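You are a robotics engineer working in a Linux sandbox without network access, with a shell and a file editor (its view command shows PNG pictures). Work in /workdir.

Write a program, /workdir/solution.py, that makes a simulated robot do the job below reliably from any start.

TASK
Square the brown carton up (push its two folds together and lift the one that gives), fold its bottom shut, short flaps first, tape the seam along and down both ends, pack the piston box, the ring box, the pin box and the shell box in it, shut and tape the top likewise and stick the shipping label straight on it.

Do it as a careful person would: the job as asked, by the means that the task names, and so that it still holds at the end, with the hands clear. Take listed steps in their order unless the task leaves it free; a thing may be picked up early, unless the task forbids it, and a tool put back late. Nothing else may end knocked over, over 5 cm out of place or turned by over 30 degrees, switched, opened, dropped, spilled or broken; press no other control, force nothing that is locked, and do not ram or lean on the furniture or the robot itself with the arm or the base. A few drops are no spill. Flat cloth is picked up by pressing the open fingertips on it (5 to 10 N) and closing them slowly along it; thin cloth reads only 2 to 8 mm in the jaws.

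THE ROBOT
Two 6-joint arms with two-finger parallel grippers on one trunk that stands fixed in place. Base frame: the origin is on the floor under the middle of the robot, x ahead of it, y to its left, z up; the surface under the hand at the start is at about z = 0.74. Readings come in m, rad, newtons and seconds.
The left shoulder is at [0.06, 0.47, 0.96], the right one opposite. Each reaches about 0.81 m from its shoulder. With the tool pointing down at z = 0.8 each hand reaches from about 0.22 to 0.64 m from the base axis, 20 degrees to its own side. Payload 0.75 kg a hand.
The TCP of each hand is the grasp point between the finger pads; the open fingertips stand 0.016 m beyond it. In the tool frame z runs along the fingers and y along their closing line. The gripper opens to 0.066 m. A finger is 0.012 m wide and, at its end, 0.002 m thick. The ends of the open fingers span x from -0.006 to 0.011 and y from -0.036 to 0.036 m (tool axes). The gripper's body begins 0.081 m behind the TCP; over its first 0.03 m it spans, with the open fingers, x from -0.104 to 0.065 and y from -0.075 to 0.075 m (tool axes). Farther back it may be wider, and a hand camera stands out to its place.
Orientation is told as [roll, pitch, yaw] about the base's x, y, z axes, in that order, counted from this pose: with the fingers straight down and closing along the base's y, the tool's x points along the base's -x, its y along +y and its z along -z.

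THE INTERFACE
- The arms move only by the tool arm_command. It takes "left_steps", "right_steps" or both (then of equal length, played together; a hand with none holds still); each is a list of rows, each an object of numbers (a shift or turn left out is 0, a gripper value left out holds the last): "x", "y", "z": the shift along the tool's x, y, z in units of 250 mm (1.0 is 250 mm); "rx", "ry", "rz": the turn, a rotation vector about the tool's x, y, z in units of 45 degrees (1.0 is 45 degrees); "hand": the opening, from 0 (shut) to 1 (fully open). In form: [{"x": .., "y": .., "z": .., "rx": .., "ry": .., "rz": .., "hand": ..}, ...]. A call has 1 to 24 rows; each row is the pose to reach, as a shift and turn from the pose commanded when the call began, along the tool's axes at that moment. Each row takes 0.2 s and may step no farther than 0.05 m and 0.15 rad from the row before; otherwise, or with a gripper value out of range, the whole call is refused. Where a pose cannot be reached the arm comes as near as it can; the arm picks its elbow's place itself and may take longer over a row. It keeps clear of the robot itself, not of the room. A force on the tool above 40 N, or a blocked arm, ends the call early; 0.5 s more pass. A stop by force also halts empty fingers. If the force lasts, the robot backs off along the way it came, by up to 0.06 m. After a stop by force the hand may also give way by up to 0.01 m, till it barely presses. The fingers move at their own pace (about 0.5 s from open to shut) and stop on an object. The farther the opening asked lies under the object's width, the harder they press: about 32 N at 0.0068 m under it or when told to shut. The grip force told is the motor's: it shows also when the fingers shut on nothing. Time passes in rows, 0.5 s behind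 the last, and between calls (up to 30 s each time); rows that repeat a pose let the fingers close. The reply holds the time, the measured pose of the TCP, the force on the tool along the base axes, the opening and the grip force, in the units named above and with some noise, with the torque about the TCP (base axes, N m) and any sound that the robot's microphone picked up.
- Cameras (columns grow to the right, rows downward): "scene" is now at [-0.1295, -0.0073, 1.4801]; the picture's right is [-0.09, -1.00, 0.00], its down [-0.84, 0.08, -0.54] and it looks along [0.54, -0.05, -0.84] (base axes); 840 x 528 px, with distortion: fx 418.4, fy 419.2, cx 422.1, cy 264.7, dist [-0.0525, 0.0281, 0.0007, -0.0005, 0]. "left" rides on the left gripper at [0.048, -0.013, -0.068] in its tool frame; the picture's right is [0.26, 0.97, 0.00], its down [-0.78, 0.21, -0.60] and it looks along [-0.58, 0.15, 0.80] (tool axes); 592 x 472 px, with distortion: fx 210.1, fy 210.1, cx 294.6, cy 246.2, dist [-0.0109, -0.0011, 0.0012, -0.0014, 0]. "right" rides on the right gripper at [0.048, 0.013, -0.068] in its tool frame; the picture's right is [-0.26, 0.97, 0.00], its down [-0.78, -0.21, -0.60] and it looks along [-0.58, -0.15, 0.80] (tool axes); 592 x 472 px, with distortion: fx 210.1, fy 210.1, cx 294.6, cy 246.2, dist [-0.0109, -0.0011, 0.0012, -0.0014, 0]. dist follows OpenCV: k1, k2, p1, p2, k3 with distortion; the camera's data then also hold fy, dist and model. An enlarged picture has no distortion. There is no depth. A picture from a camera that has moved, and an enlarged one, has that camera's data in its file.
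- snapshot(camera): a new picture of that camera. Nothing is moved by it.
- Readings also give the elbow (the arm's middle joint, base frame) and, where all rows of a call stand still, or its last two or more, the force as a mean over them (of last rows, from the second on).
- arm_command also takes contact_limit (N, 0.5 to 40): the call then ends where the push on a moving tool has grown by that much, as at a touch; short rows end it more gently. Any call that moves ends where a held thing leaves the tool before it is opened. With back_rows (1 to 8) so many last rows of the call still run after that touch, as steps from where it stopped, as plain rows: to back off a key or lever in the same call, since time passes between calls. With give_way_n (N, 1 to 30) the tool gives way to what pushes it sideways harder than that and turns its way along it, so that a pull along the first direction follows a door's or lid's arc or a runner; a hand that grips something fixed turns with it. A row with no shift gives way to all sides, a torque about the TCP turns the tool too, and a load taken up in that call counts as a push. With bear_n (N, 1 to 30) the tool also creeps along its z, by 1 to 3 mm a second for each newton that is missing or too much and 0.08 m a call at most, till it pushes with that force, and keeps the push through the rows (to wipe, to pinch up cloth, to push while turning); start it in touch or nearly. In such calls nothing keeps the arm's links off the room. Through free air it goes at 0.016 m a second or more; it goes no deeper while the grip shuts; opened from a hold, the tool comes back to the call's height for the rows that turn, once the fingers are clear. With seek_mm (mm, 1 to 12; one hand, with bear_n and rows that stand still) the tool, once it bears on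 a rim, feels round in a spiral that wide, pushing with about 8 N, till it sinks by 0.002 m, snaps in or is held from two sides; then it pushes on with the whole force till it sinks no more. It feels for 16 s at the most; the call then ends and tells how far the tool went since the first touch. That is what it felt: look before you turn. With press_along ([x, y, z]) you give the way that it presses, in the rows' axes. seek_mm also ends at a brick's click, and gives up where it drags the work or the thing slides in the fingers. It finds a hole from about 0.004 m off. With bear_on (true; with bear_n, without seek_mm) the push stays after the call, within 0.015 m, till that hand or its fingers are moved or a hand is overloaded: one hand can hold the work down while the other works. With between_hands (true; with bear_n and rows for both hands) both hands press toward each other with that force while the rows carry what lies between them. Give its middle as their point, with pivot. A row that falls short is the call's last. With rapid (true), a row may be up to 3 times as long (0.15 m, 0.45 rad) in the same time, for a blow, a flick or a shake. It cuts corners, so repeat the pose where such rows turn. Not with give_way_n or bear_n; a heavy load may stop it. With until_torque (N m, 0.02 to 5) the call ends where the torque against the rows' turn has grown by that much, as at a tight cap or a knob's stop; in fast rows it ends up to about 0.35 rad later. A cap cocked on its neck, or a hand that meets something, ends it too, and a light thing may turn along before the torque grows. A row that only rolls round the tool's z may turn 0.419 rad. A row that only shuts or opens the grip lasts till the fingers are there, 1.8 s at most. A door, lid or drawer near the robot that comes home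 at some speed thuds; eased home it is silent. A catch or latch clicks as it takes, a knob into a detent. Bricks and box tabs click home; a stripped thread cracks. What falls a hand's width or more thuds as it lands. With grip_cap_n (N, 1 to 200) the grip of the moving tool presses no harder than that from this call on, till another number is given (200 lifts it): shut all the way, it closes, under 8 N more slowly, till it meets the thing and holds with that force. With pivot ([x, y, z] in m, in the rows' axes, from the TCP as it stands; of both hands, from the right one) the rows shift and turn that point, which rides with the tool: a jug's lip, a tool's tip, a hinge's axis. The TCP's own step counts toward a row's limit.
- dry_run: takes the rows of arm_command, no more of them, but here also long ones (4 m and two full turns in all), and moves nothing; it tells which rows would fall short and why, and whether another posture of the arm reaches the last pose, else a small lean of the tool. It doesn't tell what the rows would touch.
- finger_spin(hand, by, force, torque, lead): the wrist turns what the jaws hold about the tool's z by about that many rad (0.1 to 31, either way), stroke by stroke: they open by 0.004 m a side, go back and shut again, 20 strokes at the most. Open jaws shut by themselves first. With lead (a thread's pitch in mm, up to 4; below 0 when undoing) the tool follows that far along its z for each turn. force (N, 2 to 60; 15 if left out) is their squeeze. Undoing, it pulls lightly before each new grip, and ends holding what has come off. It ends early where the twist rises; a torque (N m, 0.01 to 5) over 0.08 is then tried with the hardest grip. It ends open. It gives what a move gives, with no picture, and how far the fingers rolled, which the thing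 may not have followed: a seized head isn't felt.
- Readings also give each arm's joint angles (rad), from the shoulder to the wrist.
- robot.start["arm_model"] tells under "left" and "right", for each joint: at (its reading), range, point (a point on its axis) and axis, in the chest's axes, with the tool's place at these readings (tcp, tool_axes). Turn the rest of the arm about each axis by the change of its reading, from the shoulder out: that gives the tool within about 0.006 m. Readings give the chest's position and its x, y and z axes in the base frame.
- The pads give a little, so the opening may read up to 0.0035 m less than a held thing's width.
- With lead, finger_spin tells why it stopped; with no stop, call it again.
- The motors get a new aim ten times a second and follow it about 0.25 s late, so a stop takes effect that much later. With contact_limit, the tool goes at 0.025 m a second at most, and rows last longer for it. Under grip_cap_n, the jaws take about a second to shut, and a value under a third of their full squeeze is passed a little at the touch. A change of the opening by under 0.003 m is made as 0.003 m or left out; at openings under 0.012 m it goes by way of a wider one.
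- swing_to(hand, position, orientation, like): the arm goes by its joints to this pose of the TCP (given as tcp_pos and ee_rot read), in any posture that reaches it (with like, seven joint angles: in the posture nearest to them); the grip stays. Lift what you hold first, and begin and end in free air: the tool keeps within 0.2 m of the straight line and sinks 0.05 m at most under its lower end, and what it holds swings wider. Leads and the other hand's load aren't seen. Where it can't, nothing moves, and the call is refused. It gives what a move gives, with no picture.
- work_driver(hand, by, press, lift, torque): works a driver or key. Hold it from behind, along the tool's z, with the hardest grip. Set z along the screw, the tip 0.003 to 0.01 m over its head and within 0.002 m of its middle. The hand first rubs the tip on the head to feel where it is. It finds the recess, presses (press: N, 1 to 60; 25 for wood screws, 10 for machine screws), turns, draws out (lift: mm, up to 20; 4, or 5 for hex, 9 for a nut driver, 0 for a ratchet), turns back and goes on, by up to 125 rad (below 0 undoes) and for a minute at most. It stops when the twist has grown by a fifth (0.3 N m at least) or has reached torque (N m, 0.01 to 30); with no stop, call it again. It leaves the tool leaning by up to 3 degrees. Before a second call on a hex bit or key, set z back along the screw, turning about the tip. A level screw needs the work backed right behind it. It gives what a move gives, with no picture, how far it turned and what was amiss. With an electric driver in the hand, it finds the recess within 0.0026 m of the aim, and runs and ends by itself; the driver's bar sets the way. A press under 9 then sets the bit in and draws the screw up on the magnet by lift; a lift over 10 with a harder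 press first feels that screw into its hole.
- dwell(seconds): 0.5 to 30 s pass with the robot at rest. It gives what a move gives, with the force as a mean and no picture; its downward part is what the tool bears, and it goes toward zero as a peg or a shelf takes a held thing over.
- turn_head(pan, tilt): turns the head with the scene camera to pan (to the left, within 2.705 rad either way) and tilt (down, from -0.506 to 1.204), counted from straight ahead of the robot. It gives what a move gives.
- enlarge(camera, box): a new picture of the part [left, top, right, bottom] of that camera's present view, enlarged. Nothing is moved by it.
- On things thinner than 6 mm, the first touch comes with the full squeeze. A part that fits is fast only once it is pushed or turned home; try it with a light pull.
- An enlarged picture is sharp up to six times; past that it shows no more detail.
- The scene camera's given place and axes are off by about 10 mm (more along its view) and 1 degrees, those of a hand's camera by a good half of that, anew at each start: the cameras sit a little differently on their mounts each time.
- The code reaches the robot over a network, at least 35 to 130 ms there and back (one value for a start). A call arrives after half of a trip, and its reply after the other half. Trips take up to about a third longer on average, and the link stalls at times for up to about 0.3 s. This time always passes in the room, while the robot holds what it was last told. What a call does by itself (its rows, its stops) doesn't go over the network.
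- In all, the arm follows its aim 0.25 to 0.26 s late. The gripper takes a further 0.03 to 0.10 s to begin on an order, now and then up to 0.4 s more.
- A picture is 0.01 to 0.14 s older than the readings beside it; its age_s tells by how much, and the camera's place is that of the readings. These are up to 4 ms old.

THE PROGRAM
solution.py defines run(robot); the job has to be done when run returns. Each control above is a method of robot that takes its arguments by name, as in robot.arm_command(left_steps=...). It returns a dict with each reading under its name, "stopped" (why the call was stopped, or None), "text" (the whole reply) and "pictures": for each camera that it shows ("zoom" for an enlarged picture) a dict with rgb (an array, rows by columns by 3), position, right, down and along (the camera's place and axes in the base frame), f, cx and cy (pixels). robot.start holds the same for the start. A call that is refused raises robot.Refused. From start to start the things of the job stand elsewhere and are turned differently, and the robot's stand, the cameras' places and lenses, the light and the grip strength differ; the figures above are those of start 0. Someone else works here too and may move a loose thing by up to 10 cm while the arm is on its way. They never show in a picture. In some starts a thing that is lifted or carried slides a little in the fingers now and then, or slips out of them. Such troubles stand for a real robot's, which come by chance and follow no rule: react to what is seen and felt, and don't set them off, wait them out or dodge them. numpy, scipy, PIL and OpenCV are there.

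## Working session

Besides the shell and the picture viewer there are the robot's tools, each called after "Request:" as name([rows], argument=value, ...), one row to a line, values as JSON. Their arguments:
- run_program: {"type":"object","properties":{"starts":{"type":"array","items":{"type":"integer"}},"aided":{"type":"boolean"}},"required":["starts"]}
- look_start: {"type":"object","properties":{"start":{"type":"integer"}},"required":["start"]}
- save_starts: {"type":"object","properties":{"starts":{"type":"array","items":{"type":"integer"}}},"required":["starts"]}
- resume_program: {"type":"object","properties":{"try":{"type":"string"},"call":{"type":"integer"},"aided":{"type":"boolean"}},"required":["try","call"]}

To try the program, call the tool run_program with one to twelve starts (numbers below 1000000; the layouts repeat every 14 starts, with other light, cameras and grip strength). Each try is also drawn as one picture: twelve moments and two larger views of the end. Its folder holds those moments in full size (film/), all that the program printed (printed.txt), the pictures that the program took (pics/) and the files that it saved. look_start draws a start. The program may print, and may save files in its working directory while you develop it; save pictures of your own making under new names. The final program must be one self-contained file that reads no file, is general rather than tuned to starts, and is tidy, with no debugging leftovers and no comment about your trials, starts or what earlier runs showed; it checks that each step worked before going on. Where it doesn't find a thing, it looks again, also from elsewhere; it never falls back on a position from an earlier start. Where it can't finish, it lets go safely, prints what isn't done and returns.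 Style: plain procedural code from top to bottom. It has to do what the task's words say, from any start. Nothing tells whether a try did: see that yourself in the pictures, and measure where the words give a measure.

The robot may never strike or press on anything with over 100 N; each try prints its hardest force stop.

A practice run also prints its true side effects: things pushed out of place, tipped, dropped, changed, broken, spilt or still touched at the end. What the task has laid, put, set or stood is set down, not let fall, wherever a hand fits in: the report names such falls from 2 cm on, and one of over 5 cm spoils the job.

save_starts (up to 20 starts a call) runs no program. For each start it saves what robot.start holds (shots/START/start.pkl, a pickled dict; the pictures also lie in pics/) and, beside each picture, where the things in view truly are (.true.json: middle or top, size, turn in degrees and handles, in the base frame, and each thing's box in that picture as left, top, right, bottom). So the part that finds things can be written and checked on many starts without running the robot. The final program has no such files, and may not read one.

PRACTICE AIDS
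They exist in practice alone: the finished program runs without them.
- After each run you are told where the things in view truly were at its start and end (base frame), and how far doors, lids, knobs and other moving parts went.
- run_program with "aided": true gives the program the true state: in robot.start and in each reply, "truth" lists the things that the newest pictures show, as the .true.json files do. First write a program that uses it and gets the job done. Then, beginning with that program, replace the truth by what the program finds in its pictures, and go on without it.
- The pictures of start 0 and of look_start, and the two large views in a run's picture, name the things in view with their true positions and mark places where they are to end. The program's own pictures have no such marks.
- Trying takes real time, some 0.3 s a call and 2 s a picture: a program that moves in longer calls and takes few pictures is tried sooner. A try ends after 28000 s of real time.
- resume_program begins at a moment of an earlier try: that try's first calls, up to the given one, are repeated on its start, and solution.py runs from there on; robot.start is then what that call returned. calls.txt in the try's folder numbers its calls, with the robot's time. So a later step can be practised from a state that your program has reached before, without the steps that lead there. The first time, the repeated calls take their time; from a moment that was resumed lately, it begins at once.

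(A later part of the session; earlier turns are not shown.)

View /workdir/m1.png

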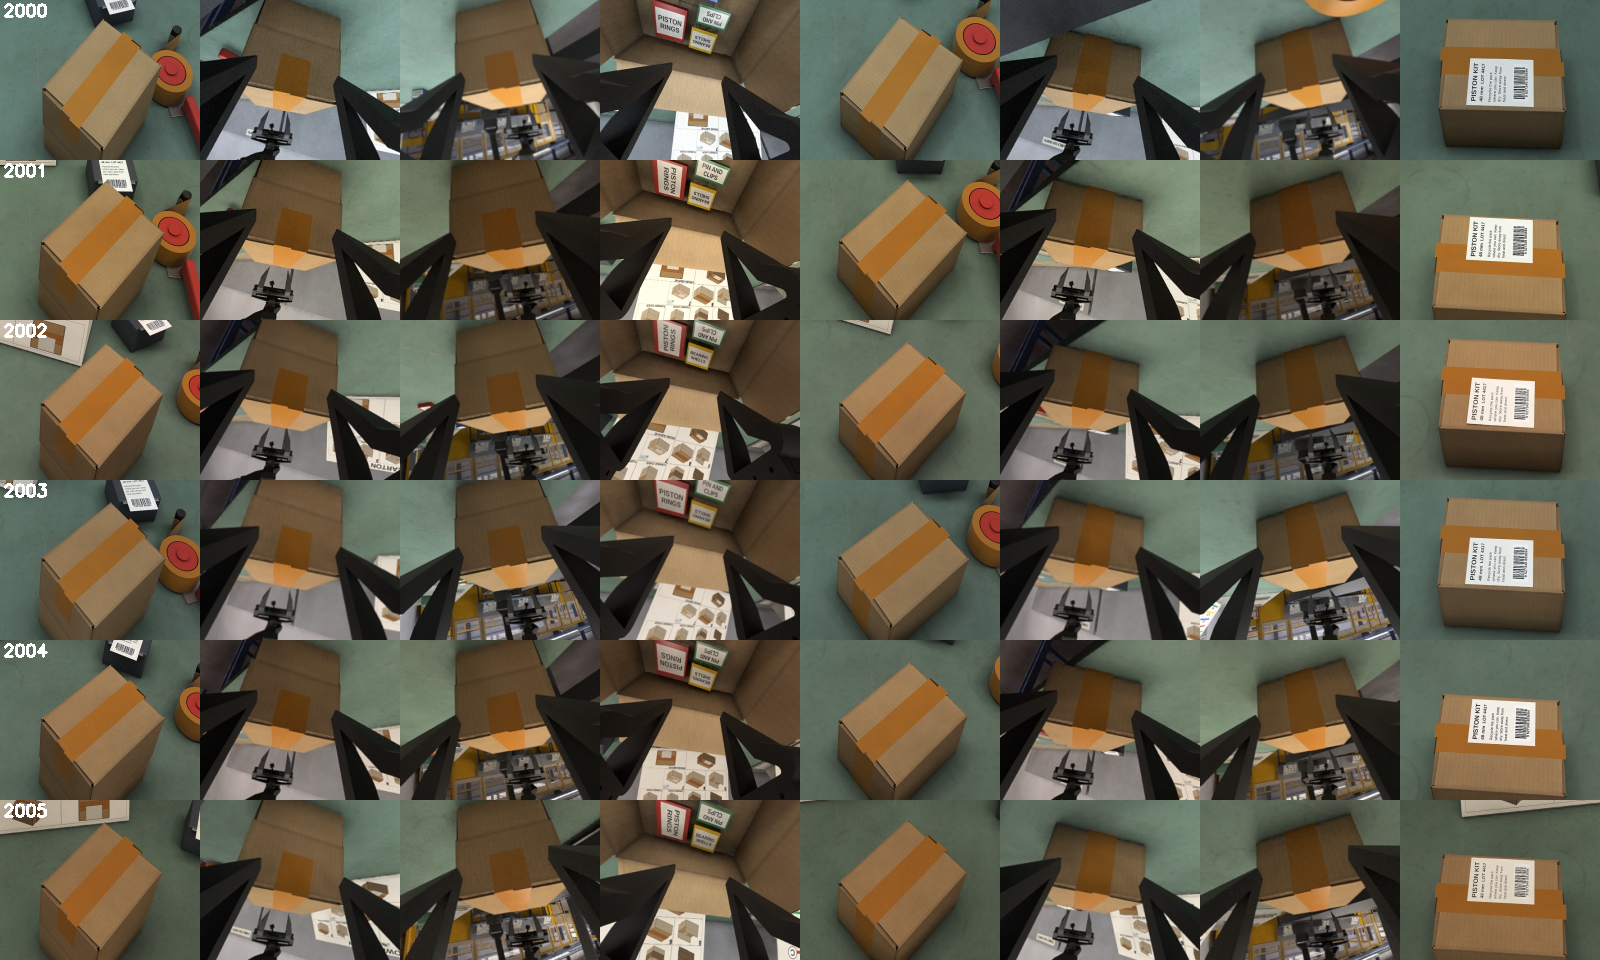

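View /workdir/m2.png

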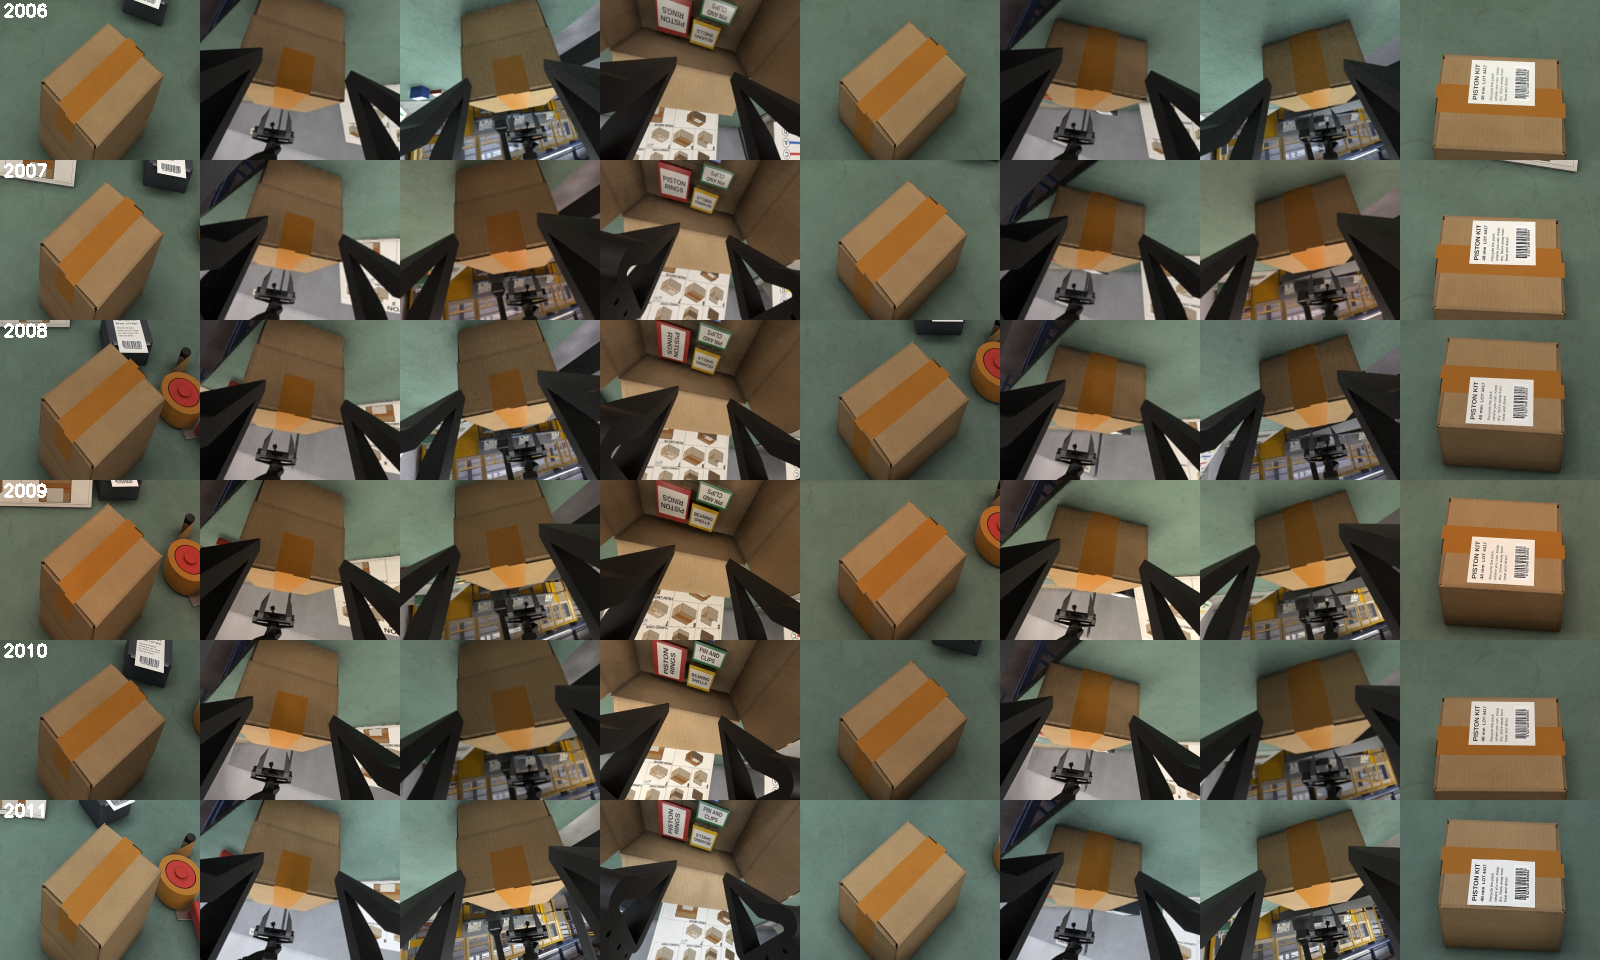

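View /workdir/m3.png

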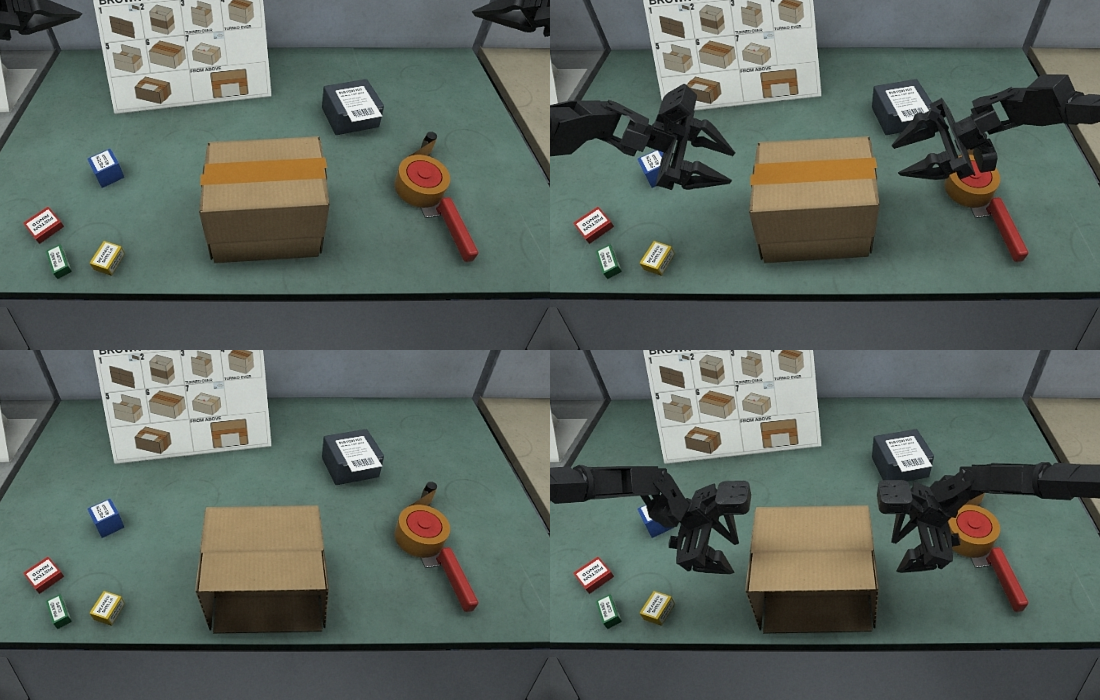

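```bash
cd /workdir && wc -l src/*.py solution.py && diff solution.py dev/final_078.py && cat src/f_pack.py
```

```text
   420 src/a_motion.py
   639 src/b_vision.py
   152 src/c_paths.py
   520 src/d_steps.py
   266 src/e_tape.py
   109 src/f_pack.py
   107 src/g_label.py
    41 src/h_run.py
  2254 solution.py
  4508 total


# ---------------------------------------------------------------- turning over and packing

# Each box's place on the carton's floor, the side that the hand's back is turned to, its tilt and its lean.
SLOTS = {'piston box': (0.0, -0.041, -1, -3, 0), 'ring box': (0.038, 0.037, 1, -7, -10),
         'pin box': (-0.03, 0.007, 1, 0, 5), 'shell box': (-0.025, 0.048, 1, -11, 2)}


def bottom_is_up():
    return seam_share(see_standing(), ON_FLAPS) > 0.5


def turn_over():
    """Roll the carton over between the hands, so that it stands on its taped bottom."""
    if bottom_is_up():
        S.update(rim=ON_FLAPS, flaps=SHUT)
        C = slide(S['packing'])
        ways = [turning_over(C, S['packing'], way) for way in (1, -1)]
        options = [{hand: carry_path(hand, keys, roll) for hand, roll in zip(HANDS, rolls)}
                   for keys in ways for rolls in itertools.product(ROLLS, ROLLS)]
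        paths = choose(options, lambda paths: min(margin(hand, paths[hand], OPEN, obstacles()) for hand in HANDS))
        goto(paths, dict.fromkeys(HANDS, 0.06))
        check_standing()
        S.update(rim=ON_BOTTOM, flaps=UPRIGHT)
        carry(paths, 5)
        if bottom_is_up():
            raise Trouble('the carton did not turn over')


def spread_long_flaps():
    """Bend the long flaps outward to make room for the hand."""
    C = see_standing()
    if moved(C, S['packing'], 0.025, 8):
        C = slide(S['packing'])
    options = [{hand: spreading_path(hand, C, ON_BOTTOM, side * SIDE[hand], roll) for hand, roll in zip(HANDS, rolls)}
               for side in (1, -1) for rolls in itertools.product(ROLLS, ROLLS)]
    paths = choose(options, lambda paths: min(margin(hand, paths[hand], 0, obstacles()) for hand in HANDS))
    goto(paths, dict.fromkeys(HANDS, 0))
    check_standing()
    advance({hand: paths[hand][1] for hand in HANDS}, 0.06)
    advance({hand: paths[hand][2:] for hand in HANDS}, 0.06)
    call('dwell', seconds=3)
    advance({hand: [paths[hand][-3], paths[hand][0]] for hand in HANDS}, 0.08)
    park()
    S['flaps'] = SPREAD
    see_standing()
    if max(S['long flaps']) > -40:
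        raise Trouble('a long flap did not stay open')


def slot_path(name, C, half):
    """The left hand's way down to the box's place, with the fingers along the carton."""
    x, y, side, tilt, lean = SLOTS[name]
    height = 2 * CARD + 0.003 + half[2] + max(half[:2]) * abs(sin(lean))
    T = C @ pose((x, y, height), rot('y', lean) @ rot('z', 90 * side)) @ box_hold(half, tilt, 0)
    inner = shifted(T, C[:3, :3] @ (-0.3 * x, -0.2 * y, 0))
    return [aloft('left', inner), raised(inner, 0.12), raised(inner, 0.085), T]


def packing_hold(name, solids):
    """A hold across the box's longest side that suits its place in the carton, or None."""
    B, half = S['things'][name][0]
    holds = [(hold, width) for hold, width in box_holds(half, [SLOTS[name][3]]) if width > 2 * max(half[:2]) - 0.001]
    scores = [margin('left', from_above('left', B @ hold), OPEN, solids) for hold, _ in holds]
    return holds[np.argmax(scores)] if max(scores) > 0.3 else None


def shows_inside(view, name, C):
    """Whether the picture shows the box's colour within the carton."""
    floor, mouth = (drawn(view, [block(raised(C, z), (-0.095, -0.068, 0), (0.095, 0.068, 0.001))])
                    for z in (0.03, ON_BOTTOM))
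    return (view[BOXES[name][0]] & floor & mouth).sum() > 30


def lies_inside(name, C):
    """Look into the carton from above with the left hand."""
    path = slot_path('pin box', C, vec(*BOXES['pin box'][1]) / 2)[:2]
    goto({'left': path}, {'left': OPEN})
    advance({'left': path[1]}, 0.1)
    inside = shows_inside(look('left'), name, C)
    advance({'left': path[0]}, 0.15)
    park()
    return inside


def pack_box(name):
    C = see_standing()
    if name in S['dropped'] and lies_inside(name, C):
        del S['things'][name]
        return
    if moved(C, S['packing'], 0.03, 10):
        C = slide(S['packing'])
    carton = open_solid(C)
    see_box(name)
    if packing_hold(name, obstacles(name) + [carton]) is None:
        shift_box(name, [(carton[0], carton[1] + 0.05)], carton)
    hold = packing_hold(name, obstacles(name) + [carton])
    if hold is None:
        raise Trouble('the left hand cannot take the %s' % name)
    path = slot_path(name, C, S['things'][name][0][1])
    pick_box('left', name, *hold)
    check_standing()
    put_box('left', name, path, hold[1])
    if not shows_inside(look('left'), name, C):
        lose('left', name)
    advance({'left': path[0]}, 0.15)
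    park()
    del S['things'][name]
```

```bash
cd /workdir && ls runs | tail -15 && ls runs/078_start2000 && cat runs/078_start2000/printed.txt | head -50 && sed -n 335,440p runs/078_start2000/calls.txt | cut -c1-200
```

```text
077_start137
077_start138
077_start139
078_start2000
078_start2001
078_start2002
078_start2003
078_start2004
078_start2005
078_start2006
078_start2007
078_start2008
078_start2009
078_start2010
078_start2011
calls.txt
film
film.png
pics
printed.txt
solution.py
spread long flaps: a long flap did not stay open
The carton is packed, taped and labelled.
335 620.3 s snapshot
336 620.5 s enlarge
337 621.2 s snapshot
338 621.3 s enlarge
339 621.5 s snapshot
340 621.6 s enlarge
341 622.1 s snapshot
342 622.3 s enlarge
343 628.2 s arm_command
344 630.6 s arm_command
345 630.6 s snapshot
346 630.8 s enlarge
347 632.8 s arm_command
348 634.6 s arm_command
349 636.2 s arm_command
350 638.4 s arm_command
351 639.9 s arm_command
352 642.5 s arm_command
353 642.6 s snapshot
354 642.8 s enlarge
355 648.8 s arm_command
356 650.2 s arm_command
357 650.3 s snapshot
358 650.4 s enlarge
359 652.8 s arm_command
360 656.7 s arm_command
361 660.3 s dwell
362 663.3 s arm_command
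363 665.9 s arm_command
364 666.0 s snapshot
365 666.1 s enlarge
366 672.3 s turn_head
367 672.4 s snapshot
368 672.5 s enlarge
369 678.1 s turn_head
370 679.5 s turn_head
371 679.5 s snapshot
372 679.7 s enlarge
373 685.2 s turn_head
374 690.7 s arm_command
375 694.5 s arm_command
376 694.6 s snapshot
377 694.7 s enlarge
378 697.2 s arm_command
379 697.3 s snapshot
380 697.5 s enlarge
381 700.1 s snapshot
382 700.3 s enlarge
383 706.5 s arm_command
384 712.0 s arm_command
385 712.1 s snapshot
386 712.3 s enlarge
387 714.2 s arm_command
388 716.6 s arm_command
389 720.3 s arm_command
390 722.9 s arm_command
391 724.4 s arm_command
392 727.0 s arm_command
393 727.1 s snapshot
394 727.2 s enlarge
395 733.1 s arm_command
396 734.5 s arm_command
397 734.6 s snapshot
398 734.8 s enlarge
399 737.0 s arm_command
400 740.8 s arm_command
401 744.4 s dwell
402 747.5 s arm_command
403 750.3 s arm_command
404 750.3 s snapshot
405 750.5 s enlarge
406 751.1 s snapshot
407 751.3 s enlarge
408 751.9 s snapshot
409 752.0 s enlarge
410 754.6 s arm_command
411 759.0 s arm_command
412 759.9 s swing_to
413 761.2 s arm_command
414 761.3 s snapshot
415 762.5 s arm_command
416 762.6 s snapshot
417 763.4 s arm_command
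418 763.5 s snapshot
419 764.4 s arm_command
420 765.1 s arm_command
421 767.7 s arm_command
422 768.5 s arm_command
423 770.1 s arm_command
424 772.7 s arm_command
425 772.8 s snapshot
426 773.0 s enlarge
427 779.0 s arm_command
428 780.6 s arm_command
429 783.2 s arm_command
430 785.6 s arm_command
431 786.4 s arm_command
432 788.0 s arm_command
433 789.7 s arm_command
434 792.1 s arm_command
435 792.2 s snapshot
436 793.4 s arm_command
437 796.1 s arm_command
438 796.1 s snapshot
439 796.3 s enlarge
440 796.9 s snapshot
```

```bash
cd /workdir && cat src/a_motion.py src/c_paths.py
```

```text
"""Erect, tape, pack, shut and label a carton with two soft arms.

Lengths are in metres, joint angles in radians and all other angles in degrees. A pose is a 4 x 4 matrix,
a solid is a pose with three half sizes. The job itself is listed in STEPS at the end.
"""
import itertools

import cv2
import numpy as np
from scipy.spatial.transform import Rotation

HANDS = ('left', 'right')
SIDE = {'left': -1.0, 'right': 1.0}
TABLE = 0.74
DOWN = np.diag([-1.0, 1.0, -1.0])
TIP = 0.016
OPEN = 0.066
UPPER_ARM, ARM_OFFSET, FOREARM, HAND_LENGTH = 0.3059, 0.1970, 0.3, 0.1998
JOINT_RANGE = np.array([[-3.05, 3.05], [-1.81, 1.22], [0.4, 2.85], [-3.05, 3.05], [-1.83, 2.19], [-3.05, 3.05]])
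PARKED = np.array([0.35, -0.35, 1.6])
# Degrees that each joint yields per newton metre, and degrees that friction holds it back.
OWN_SAG = np.array([0.0, 0.179, 0.07, 0.39, 0.162, 0.0])
LOAD_SAG = np.array([0.35, 0.25, 0.25, 0.7, 0.35, 3.0])
LINK_FLEX = np.array([0.0, 0.02, 0.0, 0.15, 0.15, 0.0])
JOINT_FRICTION = np.array([0.174, 0.31, 0.12, 0.2, 0.25, 0.18])
GEAR_FRICTION = np.array([0.0, 0.096, 0.068, 0.005, 0.036, 0.0])
SHOULDER_STRENGTH = 12.4
NO_LOAD = (0.0, np.zeros(3))
OUT_OF_REACH = 'a pose was out of reach'

# What is known so far about the robot and the bench.
S = {}


class Trouble(Exception):
    """A step that did not work."""


# A picture that shows something unforeseen can also make the arithmetic on it fail.
MISHAPS = (Trouble, ArithmeticError, LookupError, TypeError, ValueError, cv2.error)


# ---------------------------------------------------------------- geometry

def vec(*a):
    return np.array(a, float)


def unit(v):
    return np.asarray(v, float) / np.linalg.norm(v)


def cos(degrees):
    return np.cos(np.radians(degrees))


def sin(degrees):
    return np.sin(np.radians(degrees))


def wrap(degrees, period=360):
    return (degrees + period / 2) % period - period / 2


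def rot(axis, degrees):
    axis = np.eye(3)['xyz'.index(axis)] if isinstance(axis, str) else unit(axis)
    return cv2.Rodrigues(axis * np.radians(degrees))[0]


def pose(p=(0, 0, 0), R=None):
    T = np.eye(4)
    T[:3, 3] = p
    if R is not None:
        T[:3, :3] = R
    return T


def nudge(v):
    return pose(v[:3], cv2.Rodrigues(np.array(v[3:6], float))[0])


def spot(x, y, yaw, height=0.0):
    return pose((x, y, TABLE + height), rot('z', yaw))


def heading(v):
    return np.degrees(np.arctan2(v[1], v[0]))


def inv(T):
    return pose(-T[:3, :3].T @ T[:3, 3], T[:3, :3].T)


def apply(T, P):
    return np.asarray(P, float) @ T[:3, :3].T + T[:3, 3]


def shifted(T, d):
    return pose(T[:3, 3] + d, T[:3, :3])


def raised(T, height):
    return shifted(T, (0, 0, height))


def turn_between(A, B):
    return Rotation.from_matrix(A[:3, :3].T @ B[:3, :3]).as_rotvec()


def blend(A, B, t):
    return pose(A[:3, 3] + t * (B[:3, 3] - A[:3, 3]), A[:3, :3] @ cv2.Rodrigues(t * turn_between(A, B))[0])


def axes(z, y=None, x=None):
    z = unit(z)
    y = unit(np.cross(z, np.cross(y, z) if x is None else x))
    return np.c_[np.cross(y, z), y, z]


def at_tip(p, R):
    return pose(np.asarray(p, float) - R[:, 2] * TIP, R)


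# ---------------------------------------------------------------- the arms' model

def shoulder(hand):
    return vec(0.06, -0.47 * SIDE[hand], 0.96)


def forward(hand, q):
    s, d = SIDE[hand], np.degrees(q)
    turned = rot('z', s * d[0])
    elbow = shoulder(hand) + turned @ rot('y', d[1] + np.degrees(ARM_OFFSET))[:, 2] * UPPER_ARM
    forearm = turned @ rot('y', d[1] + d[2])
    R = forearm @ rot('z', s * d[3]) @ rot('y', d[4]) @ rot('z', s * d[5])
    return pose(elbow + forearm[:, 2] * FOREARM + R[:, 2] * HAND_LENGTH, R)


def solve(hand, T, wrist):
    """Joint angles for a tool pose, with the wrist bent one way (1) or the other (-1); None if out of reach."""
    s = SIDE[hand]
    w = T[:3, 3] - T[:3, 2] * HAND_LENGTH - shoulder(hand)
    c = (w @ w - UPPER_ARM ** 2 - FOREARM ** 2) / (2 * UPPER_ARM * FOREARM)
    if abs(c) > 1:
        return None
    bend, turn = np.arccos(c), np.arctan2(w[1], w[0])
    upper = np.arctan2(np.hypot(w[0], w[1]), w[2]) - np.arctan2(FOREARM * np.sin(bend), UPPER_ARM + FOREARM * c)
    M = (rot('z', np.degrees(turn)) @ rot('y', np.degrees(upper + bend))).T @ T[:3, :3]
    return vec(s * turn, upper - ARM_OFFSET, bend + ARM_OFFSET, s * np.arctan2(wrist * M[1, 2], wrist * M[0, 2]),
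               wrist * np.arccos(np.clip(M[2, 2], -1, 1)), s * np.arctan2(wrist * M[2, 1], -wrist * M[2, 0]))


def weight_torques(hand, q, load=NO_LOAD):
    """The torques on the joints from the arm's own weight and from its load."""
    def energy(q):
        T = forward(hand, q)
        own = 2.0 * UPPER_ARM * np.cos(q[1] + ARM_OFFSET) + 1.66 * FOREARM * np.cos(q[1] + q[2]) + 0.108 * T[2, 2]
        return 9.81 * vec(own, load[0] * apply(T, load[1])[2])

    return ((np.array([energy(q + d) for d in 1e-4 * np.eye(6)]) - energy(q)) / 1e-4).T


def read_joints(hand):
    return np.delete(S['now'][hand + '_joint angles'], 2)


def joints(hand):
    """The true posture: the motors' readings with their offsets and the links' flex."""
    q = read_joints(hand)
    return q + S['offset'][hand] - np.radians(LINK_FLEX * weight_torques(hand, q, S['load'][hand]).sum(0))


def measured(hand):
    return forward(hand, joints(hand))


def lead(hand, q):
    """The pose to command so that the soft arm comes to the posture q, which becomes its aim."""
    S['way'][hand] = np.clip(S['way'][hand] + (q - S['q'][hand]) / 0.002, -1, 1)
    S['q'][hand], S['aim'][hand] = q, forward(hand, q)
    own, load = weight_torques(hand, q, S['load'][hand])
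    friction = 0.9 * S['way'][hand] * (JOINT_FRICTION + GEAR_FRICTION * np.abs(own + load))
    lag = OWN_SAG * own + LOAD_SAG * load + LINK_FLEX * (own + load) + friction
    return forward(hand, q - S['offset'][hand] + np.radians(lag))


def pressing(hand, T, force, point):
    """The aim at which the soft arm, held at T by what it touches, pushes with this force at this point."""
    q = solve(hand, T, np.sign(S['q'][hand][4]))
    if q is None:
        raise Trouble('the %s arm cannot reach' % hand)
    local = apply(inv(T), point)
    torque = np.array([(apply(forward(hand, q + d), local) - point) @ force for d in 1e-4 * np.eye(6)]) / 1e-4
    return forward(hand, q + np.radians(LOAD_SAG * torque))


def best_posture(hand, path):
    """The posture at the path's first pose from which all of it can be followed, and its room to the joint limits."""
    poses = path[:1]
    for A, B in zip(path, path[1:]):
        n = int(np.ceil(row_count(A, B, 0.2, 1.0)))
        poses += [blend(A, B, (k + 1) / n) for k in range(n)]
    best = (None, -9.0)
    for wrist in (np.sign(S['q'][hand][4]), -np.sign(S['q'][hand][4])):
        qs = [solve(hand, T, wrist) for T in poses]
        if any(q is None for q in qs):
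            break
        qs = np.unwrap(qs, axis=0)
        low, high = JOINT_RANGE.T + S['offset'][hand]
        room = min((qs - low).min(), (high - qs).min(), 0.9 - np.abs(np.diff(qs, axis=0)).max(initial=0))
        if room > best[1] and best[1] < 0.15:
            best = (qs[0], room)
    return best


def gripper_points(width):
    """Points on the outside of the fingers, the rail, the two cameras and the wrist, in tool axes."""
    half = width / 2
    sections = [((-0.002, 0.009), half + 0.002, TIP), ((-0.011, 0.015), half + 0.012, -0.01),
                ((-0.018, 0.021), half + 0.02, -0.032), ((-0.027, 0.027), min(0.075, half + 0.03), -0.055),
                ((-0.025, 0.025), 0.075, -0.081), ((-0.025, 0.025), 0.04, -0.081), ((-0.025, 0.025), 0.075, -0.104),
                ((0.04, 0.064), 0.03, -0.068), ((0.04, 0.064), 0.03, -0.1), ((-0.104, -0.065), 0.025, -0.1),
                ((-0.112, -0.06), 0.025, -0.145), ((-0.035, 0.035), 0.035, -0.17), ((-0.035, 0.035), 0.04, -0.23)]
    return np.array([(x, s * y, z) for xs, y, z in sections for x in xs for s in (-1, 0, 1) if s or z < -0.06])


def distance_to(points, solid):
    """How far the nearest of these points is from a solid."""
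    d = np.abs(apply(inv(solid[0]), points)) - solid[1]
    return (np.linalg.norm(np.maximum(d, 0), axis=1) + np.minimum(d.max(1), 0)).min()


def corners(solid):
    return apply(solid[0], list(itertools.product(*[(-half, 0, half) for half in solid[1]])))


def obstacles(*without):
    return [solid for name, solids in S['things'].items() if name not in without for solid in solids]


def clearance(path, width, solids=()):
    """The least gap between the gripper on this path and the solids, the robot itself and the table."""
    local = gripper_points(width)
    points = np.vstack([apply(T, local) for T in path])
    robot = [(pose(shoulder(hand)), vec(0.09, 0.1, 0.13)) for hand in HANDS]
    robot.append((pose((-0.325, 0, 0.536)), vec(0.5, 1.0, 0.3)))
    body = points[np.tile(local[:, 2] < -0.02, len(path))]
    return min([body[:, 2].min() - TABLE] + [distance_to(points, solid) for solid in (*robot, *solids)])


def margin(hand, path, width=OPEN, solids=()):
    """How comfortable a path is: 1 with ample room for the joints and the gripper, below 0 if it cannot be done."""
    gap = clearance(path, width, solids) / 0.015
    return gap if gap < 0 else min(1.0, gap, best_posture(hand, path)[1] / 0.15)


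def choose(options, score):
    """The first of the options that is comfortable, else the best that can be done at all."""
    best, best_score = None, 0.0
    for option in options:
        value = score(option)
        if value > best_score + 0.05:
            best, best_score = option, value
        if best_score > 0.95:
            break
    if best is None:
        raise Trouble('no free way for the arms')
    return best


# ---------------------------------------------------------------- moving

def call(name, **args):
    try:
        reply = getattr(S['robot'], name)(**args)
    except S['robot'].Refused as refusal:
        halted()
        raise Trouble('%s was refused: %s' % (name, refusal)) from refusal
    if 'clock' in reply:
        S['now'] = reply
    S['heard'] += ' '.join(line for line in reply['text'].split('\n') if 'heard' in line)
    return reply


def halted():
    """At the start and after a stop, the command of each arm is about the pose that it reads."""
    S['adrift'] = set(HANDS)
    for hand in HANDS:
        turn = Rotation.from_euler('xyz', S['now'][hand + '_ee_rot']).as_matrix()
        S['sent'][hand] = pose(S['now'][hand + '_tcp_pos'], turn @ DOWN)
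        S['q'][hand], S['aim'][hand] = joints(hand), measured(hand)


def row_count(A, B, speed, turn):
    return max(np.linalg.norm(B[:3, 3] - A[:3, 3]) / speed, np.linalg.norm(turn_between(A, B)) / turn) / 0.2


def play(paths, grips=None, **options):
    """Lead the arms through rows of postures, 24 to a call. Returns why they stopped, or None."""
    rows = {hand: [] for hand in paths}
    last = {hand: S['sent'][hand] for hand in paths}
    for postures in zip(*paths.values()):
        to = {hand: lead(hand, q) for hand, q in zip(paths, postures)}
        n = max(1, int(np.ceil(max(row_count(last[hand], to[hand], 0.24, 0.72) for hand in paths))))
        for hand in paths:
            rows[hand] += [blend(last[hand], to[hand], (k + 1) / n) for k in range(n)]
        last = to
    for first in range(0, len(rows[hand]), 24):
        args = {hand + '_steps': [] for hand in paths}
        for hand in paths:
            for T in rows[hand][first:first + 24]:
                d = inv(S['sent'][hand]) @ T
                values = np.r_[d[:3, 3] / 0.25, turn_between(np.eye(4), d) / (np.pi / 4)]
                row = dict(zip(('x', 'y', 'z', 'rx', 'ry', 'rz'), values.tolist()))
                if grips and hand in grips:
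                    row['hand'] = float(np.clip(grips[hand] / OPEN, 0, 1))
                args[hand + '_steps'].append(row)
            S['sent'][hand] = T
        reply = call('arm_command', **args, **options)
        stopped = reply['stopped'] or (OUT_OF_REACH if 'out of reach' in reply['text'] else None)
        if stopped:
            halted()
            return stopped
    return None


def move(goals, speed=0.15, grips=None, turn=0.5, **options):
    """Straight moves through the given poses, all hands in step. Returns why they stopped, or None."""
    goals = {hand: goal if isinstance(goal, list) else [goal] for hand, goal in goals.items()}
    last = {hand: S['aim'][hand] for hand in goals}
    paths = {hand: [S['q'][hand]] for hand in goals}
    for i in range(max(len(goal) for goal in goals.values())):
        to = {hand: goal[min(i, len(goal) - 1)] for hand, goal in goals.items()}
        n = max(1, int(np.ceil(max(row_count(last[hand], to[hand], speed, turn) for hand in goals))))
        for hand, path in paths.items():
            for k in range(n):
                q = solve(hand, blend(last[hand], to[hand], (k + 1) / n), np.sign(path[-1][4]))
                if q is None:
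                    raise Trouble('the %s arm cannot reach' % hand)
                path.append(np.unwrap([path[-1], q], axis=0)[1])
        last = to
    return play({hand: path[1:] for hand, path in paths.items()}, grips, **options)


def swing(goals, speed=0.22, grips=None):
    """Move through the given postures along straight lines in joint space, all hands in step."""
    paths = {}
    for hand, postures in goals.items():
        path = [S['q'][hand]]
        for q in np.atleast_2d(postures):
            line = [forward(hand, between) for between in np.linspace(path[-1], q, 7)]
            n = sum(row_count(A, B, speed, 0.65) for A, B in zip(line, line[1:]))
            n = max(1, int(np.ceil(max(n, np.abs(q - path[-1]).max() / 0.16))))
            path += list(np.linspace(path[-1], q, n + 1)[1:])
        paths[hand] = path[1:]
    n = max(len(path) for path in paths.values())
    stopped = play({hand: path + path[-1:] * (n - len(path)) for hand, path in paths.items()}, grips)
    for hand in goals:
        if not stopped and (hand in S['adrift'] or np.abs(joints(hand) - S['q'][hand]).max() > 0.15):
            anchor(hand)
    return stopped


def anchor(hand):
    """Tell the arm its aim and posture in absolute terms, since rows only count from the last command."""
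    T = lead(hand, S['q'][hand])
    call('swing_to', hand=hand, position=T[:3, 3].tolist(), like=np.insert(S['q'][hand], 2, 0.0).tolist(),
         orientation=Rotation.from_matrix(T[:3, :3] @ DOWN).as_euler('xyz').tolist())
    S['sent'][hand] = T
    S['adrift'].discard(hand)


def parking(q):
    return np.r_[PARKED, q[3:]]


def parked(hand):
    return np.abs(S['q'][hand][:3] - PARKED).max() < 0.05


def park(*hands):
    """Take the hands up and aside, out of the head camera's way."""
    away = [hand for hand in hands or HANDS if not parked(hand)]
    if away:
        swing({hand: parking(S['q'][hand]) for hand in away})


def route(hand, q):
    """Postures that lead to q: directly if the gripper keeps its height, else by way of the parking place."""
    now = S['q'][hand]
    points = gripper_points(OPEN)
    for postures in ([q], [parking(q), q], [parking(now), q]):
        line = np.vstack([np.linspace(a, b, 9) for a, b in zip([now] + postures, postures)])
        lows = [apply(forward(hand, between), points)[:, 2].min() for between in line]
        if min(lows) > min(lows[0], lows[-1], TABLE + 0.28) - 0.01:
            return postures
    return [parking(now), parking(q), q]


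def goto(paths, grips=None):
    """Bring each hand to the first pose of its path, in a posture from which it can follow the rest."""
    for _ in range(2):
        goals = {}
        for hand, path in paths.items():
            q, room = best_posture(hand, path)
            if room < 0:
                raise Trouble('the %s arm cannot reach' % hand)
            goals[hand] = route(hand, q)
        stopped = swing(goals, grips=grips)
        if stopped != OUT_OF_REACH:
            break
    if stopped:
        raise Trouble('a hand was stopped on its way: %s' % stopped)


def squeeze(widths, **options):
    """Work the grippers while the arms stand still."""
    rows = {hand + '_steps': [{'hand': float(np.clip(width / OPEN, 0, 1))}] * 4 for hand, width in widths.items()}
    if call('arm_command', **rows, **options)['stopped']:
        halted()


# ---------------------------------------------------------------- the hands' paths
# C is the carton's frame on the table: x along it, toward the right hand's end. H is the height of its rim.

END = LENGTH / 2 + CARD
FOLDING = (10, 25, 40, 55, 70, 80, 90)
SPREADING = (14, -10, -35, -60, -85, -105, -125)


def tip_at(point, R):
    """The pose with the middle of the fingertips at this point."""
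    return pose(point - R @ (0.004, 0, TIP), R)


def dragging_path(hand, A, B, tilt, roll):
    """Shut fingers come down on the flat carton at A, take it along to B and rise."""
    middle = blend(A, B, 0.5)
    point = apply(middle, (WIDTH / 2, 0, 0.009)) - (0, 0.1 * SIDE[hand], 0)
    T = tip_at(point, rot(vec(SIDE[hand], -0.8, 0), tilt) @ DOWN @ rot('z', roll * SIDE[hand]))
    path = [blend(A, B, t) @ inv(middle) @ T for t in np.linspace(0, 1, 7)]
    return [raised(path[0], 0.07)] + path + [raised(path[-1], 0.07)]


def opening_paths(F):
    """Both hands come down at the folds, push them together, and the right one raises its fold in an arc.

    Each path lists: above, down, five steps of pushing, six of raising, four of bending over, four of leaving."""
    chisel = rot('y', -45) @ rot('z', 90) @ DOWN
    wedge = rot('y', 45) @ rot('z', 180) @ DOWN
    left = [(-0.014, 0.09), (-0.014, 0.0014)] + [(-0.002, 0.0014)] * 11
    left += [(-0.04, 0.005), (-0.1, 0.05)] + [(-0.12, 0.12)] * 6
    right = [(0.165, 0.09), (0.165, 0.0064)] + [(0.152, z) for z in (0.0064, 0.0064, 0.012, 0.022, 0.034)]
    arc = [(30, 0.138), (45, 0.14), (60, 0.14), (75, 0.14), (90, 0.14), (105, 0.14), (115, 0.13), (120, 0.13),
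           (130, 0.13), (140, 0.13), (120, 0.14), (100, 0.14), (80, 0.16), (65, 0.2)]
    right += [(r * cos(a), 0.005 + r * sin(a)) for a, r in arc]
    return {'left': [F @ at_tip((x - LENGTH / 2, 0, z), chisel) for x, z in left],
            'right': [F @ at_tip((x + LENGTH / 2, 0, z), wedge) for x, z in right]}


def end_hold(hand, B, tilt, gap, roll):
    """Both fingertips at the hand's end wall. B is the middle of the walls, with y along the fingertips' line."""
    inward = vec(-SIDE[hand], 0, 0)
    R = rot('y', -SIDE[hand] * tilt) @ axes(inward, x=(0, 0, -1)) @ rot('z', roll)
    return B @ tip_at(-inward * (END + gap + 0.005 * abs(sin(tilt))), R)


def carry_path(hand, keys, roll):
    """Come down beside the end wall, hold it through the keys (pose, tilt), let go and rise."""
    (first, tilt), (last, last_tilt) = keys[0], keys[-1]
    before, after = end_hold(hand, first, tilt, 0.028, roll), end_hold(hand, last, last_tilt, 0.028, roll)
    held = [end_hold(hand, B, angle, -0.002, roll) for B, angle in keys]
    return [raised(before, 0.07), before] + held + [after, raised(after, 0.07)]


def sliding(A, B, H):
    return [(raised(blend(A, B, t), H - 0.04), 64) for t in np.linspace(0, 1, 7)]


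def standing_up(A, B):
    """From lying at A to standing at B on the flaps that point away from the robot."""
    keys = []
    for t in np.linspace(0, 1, 10):
        height = (ON_FLAPS - LONG_WALL / 2) * sin(90 * t) + (WIDTH / 2 + CARD) * cos(90 * t) + 0.015 * min(1, 4 * t)
        keys.append((raised(blend(A, B, t), height) @ pose(R=rot('x', 90 - 90 * t)) @ pose((0, 0.018, 0)), 35))
    return keys + [(raised(keys[-1][0], -0.016), 35)]


def turning_over(A, B, way):
    """From standing on the flaps at A, rolling over in the air, to standing on the bottom at B."""
    start, end = ON_FLAPS - LONG_WALL / 2, ON_BOTTOM - LONG_WALL / 2
    keys = [(raised(A, start), 35), (raised(B, start + 0.035), 35)]
    keys += [(raised(B, start + 0.035) @ pose(R=rot('x', way * a)), 35 * cos(a)) for a in range(15, 181, 15)]
    return keys + [(raised(B, end + height) @ pose(R=rot('x', 180)), -35) for height in (0.02, -0.003)]


def straddle(hand, C, outside, z, roll):
    """The fingers across the hand's end wall, their middle so far outside of it."""
    s = SIDE[hand]
    R = rot('y', s * 10) @ axes((0, 0, -1), y=(1, 0, 0)) @ rot('z', roll)
    return C @ tip_at(vec(s * (LENGTH / 2 + outside), 0, z), R)


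def short_flap_path(hand, C, H, roll):
    """The inner finger of the open hand lays the short flap over, then both fingers straddle flap and wall."""
    inner = [(0.035, 0.12), (0.035, 0.06), (0.01, 0.06), (-0.02, 0.055), (-0.043, 0.035), (-0.05, 0.012),
             (-0.047, -0.025), (-0.034, -0.042)]
    return [straddle(hand, C, u + OPEN / 2, H - 0.003 + z, roll) for u, z in inner]


def flap_point(side, H, angle, radius, outside):
    """A point beside the long flap on the side of +y (1) or -y (-1) that has turned inward by the angle."""
    return vec(0, side * (WIDTH / 2 - radius * sin(angle) + outside * cos(angle)),
               H + radius * cos(angle) + outside * sin(angle))


def from_side(side, slope, skew=0):
    """The tool pointing across the carton from that side, so many degrees downward and turned toward its +x."""
    return rot('z', side * skew) @ axes((0, -side * cos(slope), -sin(slope)), x=(0, -side * sin(slope), cos(slope)))


def long_flap_path(hand, C, H, start, skew, roll):
    """Shut fingers come down outside the hand's long flap, get behind it and follow it round until it is flat."""
    side, path = -SIDE[hand], []
    steps = [(start, 0.09), (start, 0.06), (0.6 * start, 0.06), (0.2 * start, 0.06)]
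    steps += [(angle, 0.06 - angle / 5000) for angle in FOLDING]
    for angle, radius in steps:
        R = from_side(1, 35, skew) if hand == 'left' else from_side(-1, 55, skew * np.clip((70 - angle) / 110, 0, 1))
        along = 0.01 if hand == 'right' and radius > 0.06 and angle < -45 else -0.02
        path.append(C @ tip_at(flap_point(side, H, angle, radius, 0.008) + (along, 0, 0), R @ rot('z', roll)))
    return [shifted(path[0], C[:3, :3] @ (0, side * 0.01, 0.05))] + path


def presser(C, y, z, skew):
    """The left fingers, shut and lying low, with their tips at this place on top of the carton."""
    return C @ tip_at(vec(-0.02, y, z + 0.005), from_side(1, 27, skew))


def spreading_path(hand, C, H, side, roll):
    """A fingertip draws the long flap on that side outward and bends it down."""
    path = []
    for angle in SPREADING:
        R = rot('x', 8 * (side < 0)) @ rot('y', SIDE[hand] * 33) @ axes((0, 0, -1), y=(0, 1, 0)) @ rot('z', roll)
        path.append(C @ tip_at(flap_point(side, H, angle, 0.06, -0.002), R))
    return [raised(path[0], 0.06)] + path


def gun_hold(droop):
    """The tool in the gun's frame: on the handle's front, the gun's nose hanging down by the angle."""
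    return pose((0.038, 0, 0.002), rot('y', -droop) @ rot('z', 180) @ DOWN)


def rolling_gun(C, x, z, pitch, normal):
    """The gun's pose with its roller touching this place in the seam's plane, pointing along the pitch."""
    R = axes((0, -1, 0), x=(cos(pitch), 0, sin(pitch)))
    return C @ pose(vec(x + 0.012 * cos(normal), 0, z + 0.012 * sin(normal)) - R @ ROLLER, R)


def tape_course(H):
    """The roller's way over the carton in five legs: x, z, the gun's pitch, the face's normal and the push."""
    top = H + 0.002
    up = [(END + 0.022, H - 0.058, 220, 0, 0)]
    up += [(END, H - z, 220, 0, 5.5) for z in (0.058, 0.04, 0.02, 0, -0.012, -0.024)]
    up += [(0.097, top, 240, 90, 2), (0.097, top, 265, 90, 9), (0.08, top, 270, 90, 11), (0.06, top, 270, 90, 11)]
    along = [(x, top, 275, 90, 12) for x in (0.03, -0.02, -0.06, -0.09)]
    along += [(-0.1, top, 290, 90, 8), (-0.1, top, 305, 90, 2), (-END - 0.012, top, 320, 135, 0),
              (-END - 0.006, H - 0.008, 325, 180, 0), (-END - 0.003, H - 0.026, 325, 180, 0)]
    down = [(-END, H - z, 325, 180, 7) for z in (0.03, 0.034, 0.04, 0.045, 0.05, 0.055, 0.061)]
    back = [(-END, H - z, 325, 180, 7) for z in (0.035, 0.014)]
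    off = [(-END - 0.006, H - 0.012, 322, 180, 0), (-END - 0.012, H, 310, 180, 0),
           (-END - 0.012, H + 0.075, 290, 180, 0)]
    return up, along, down, back, off
```

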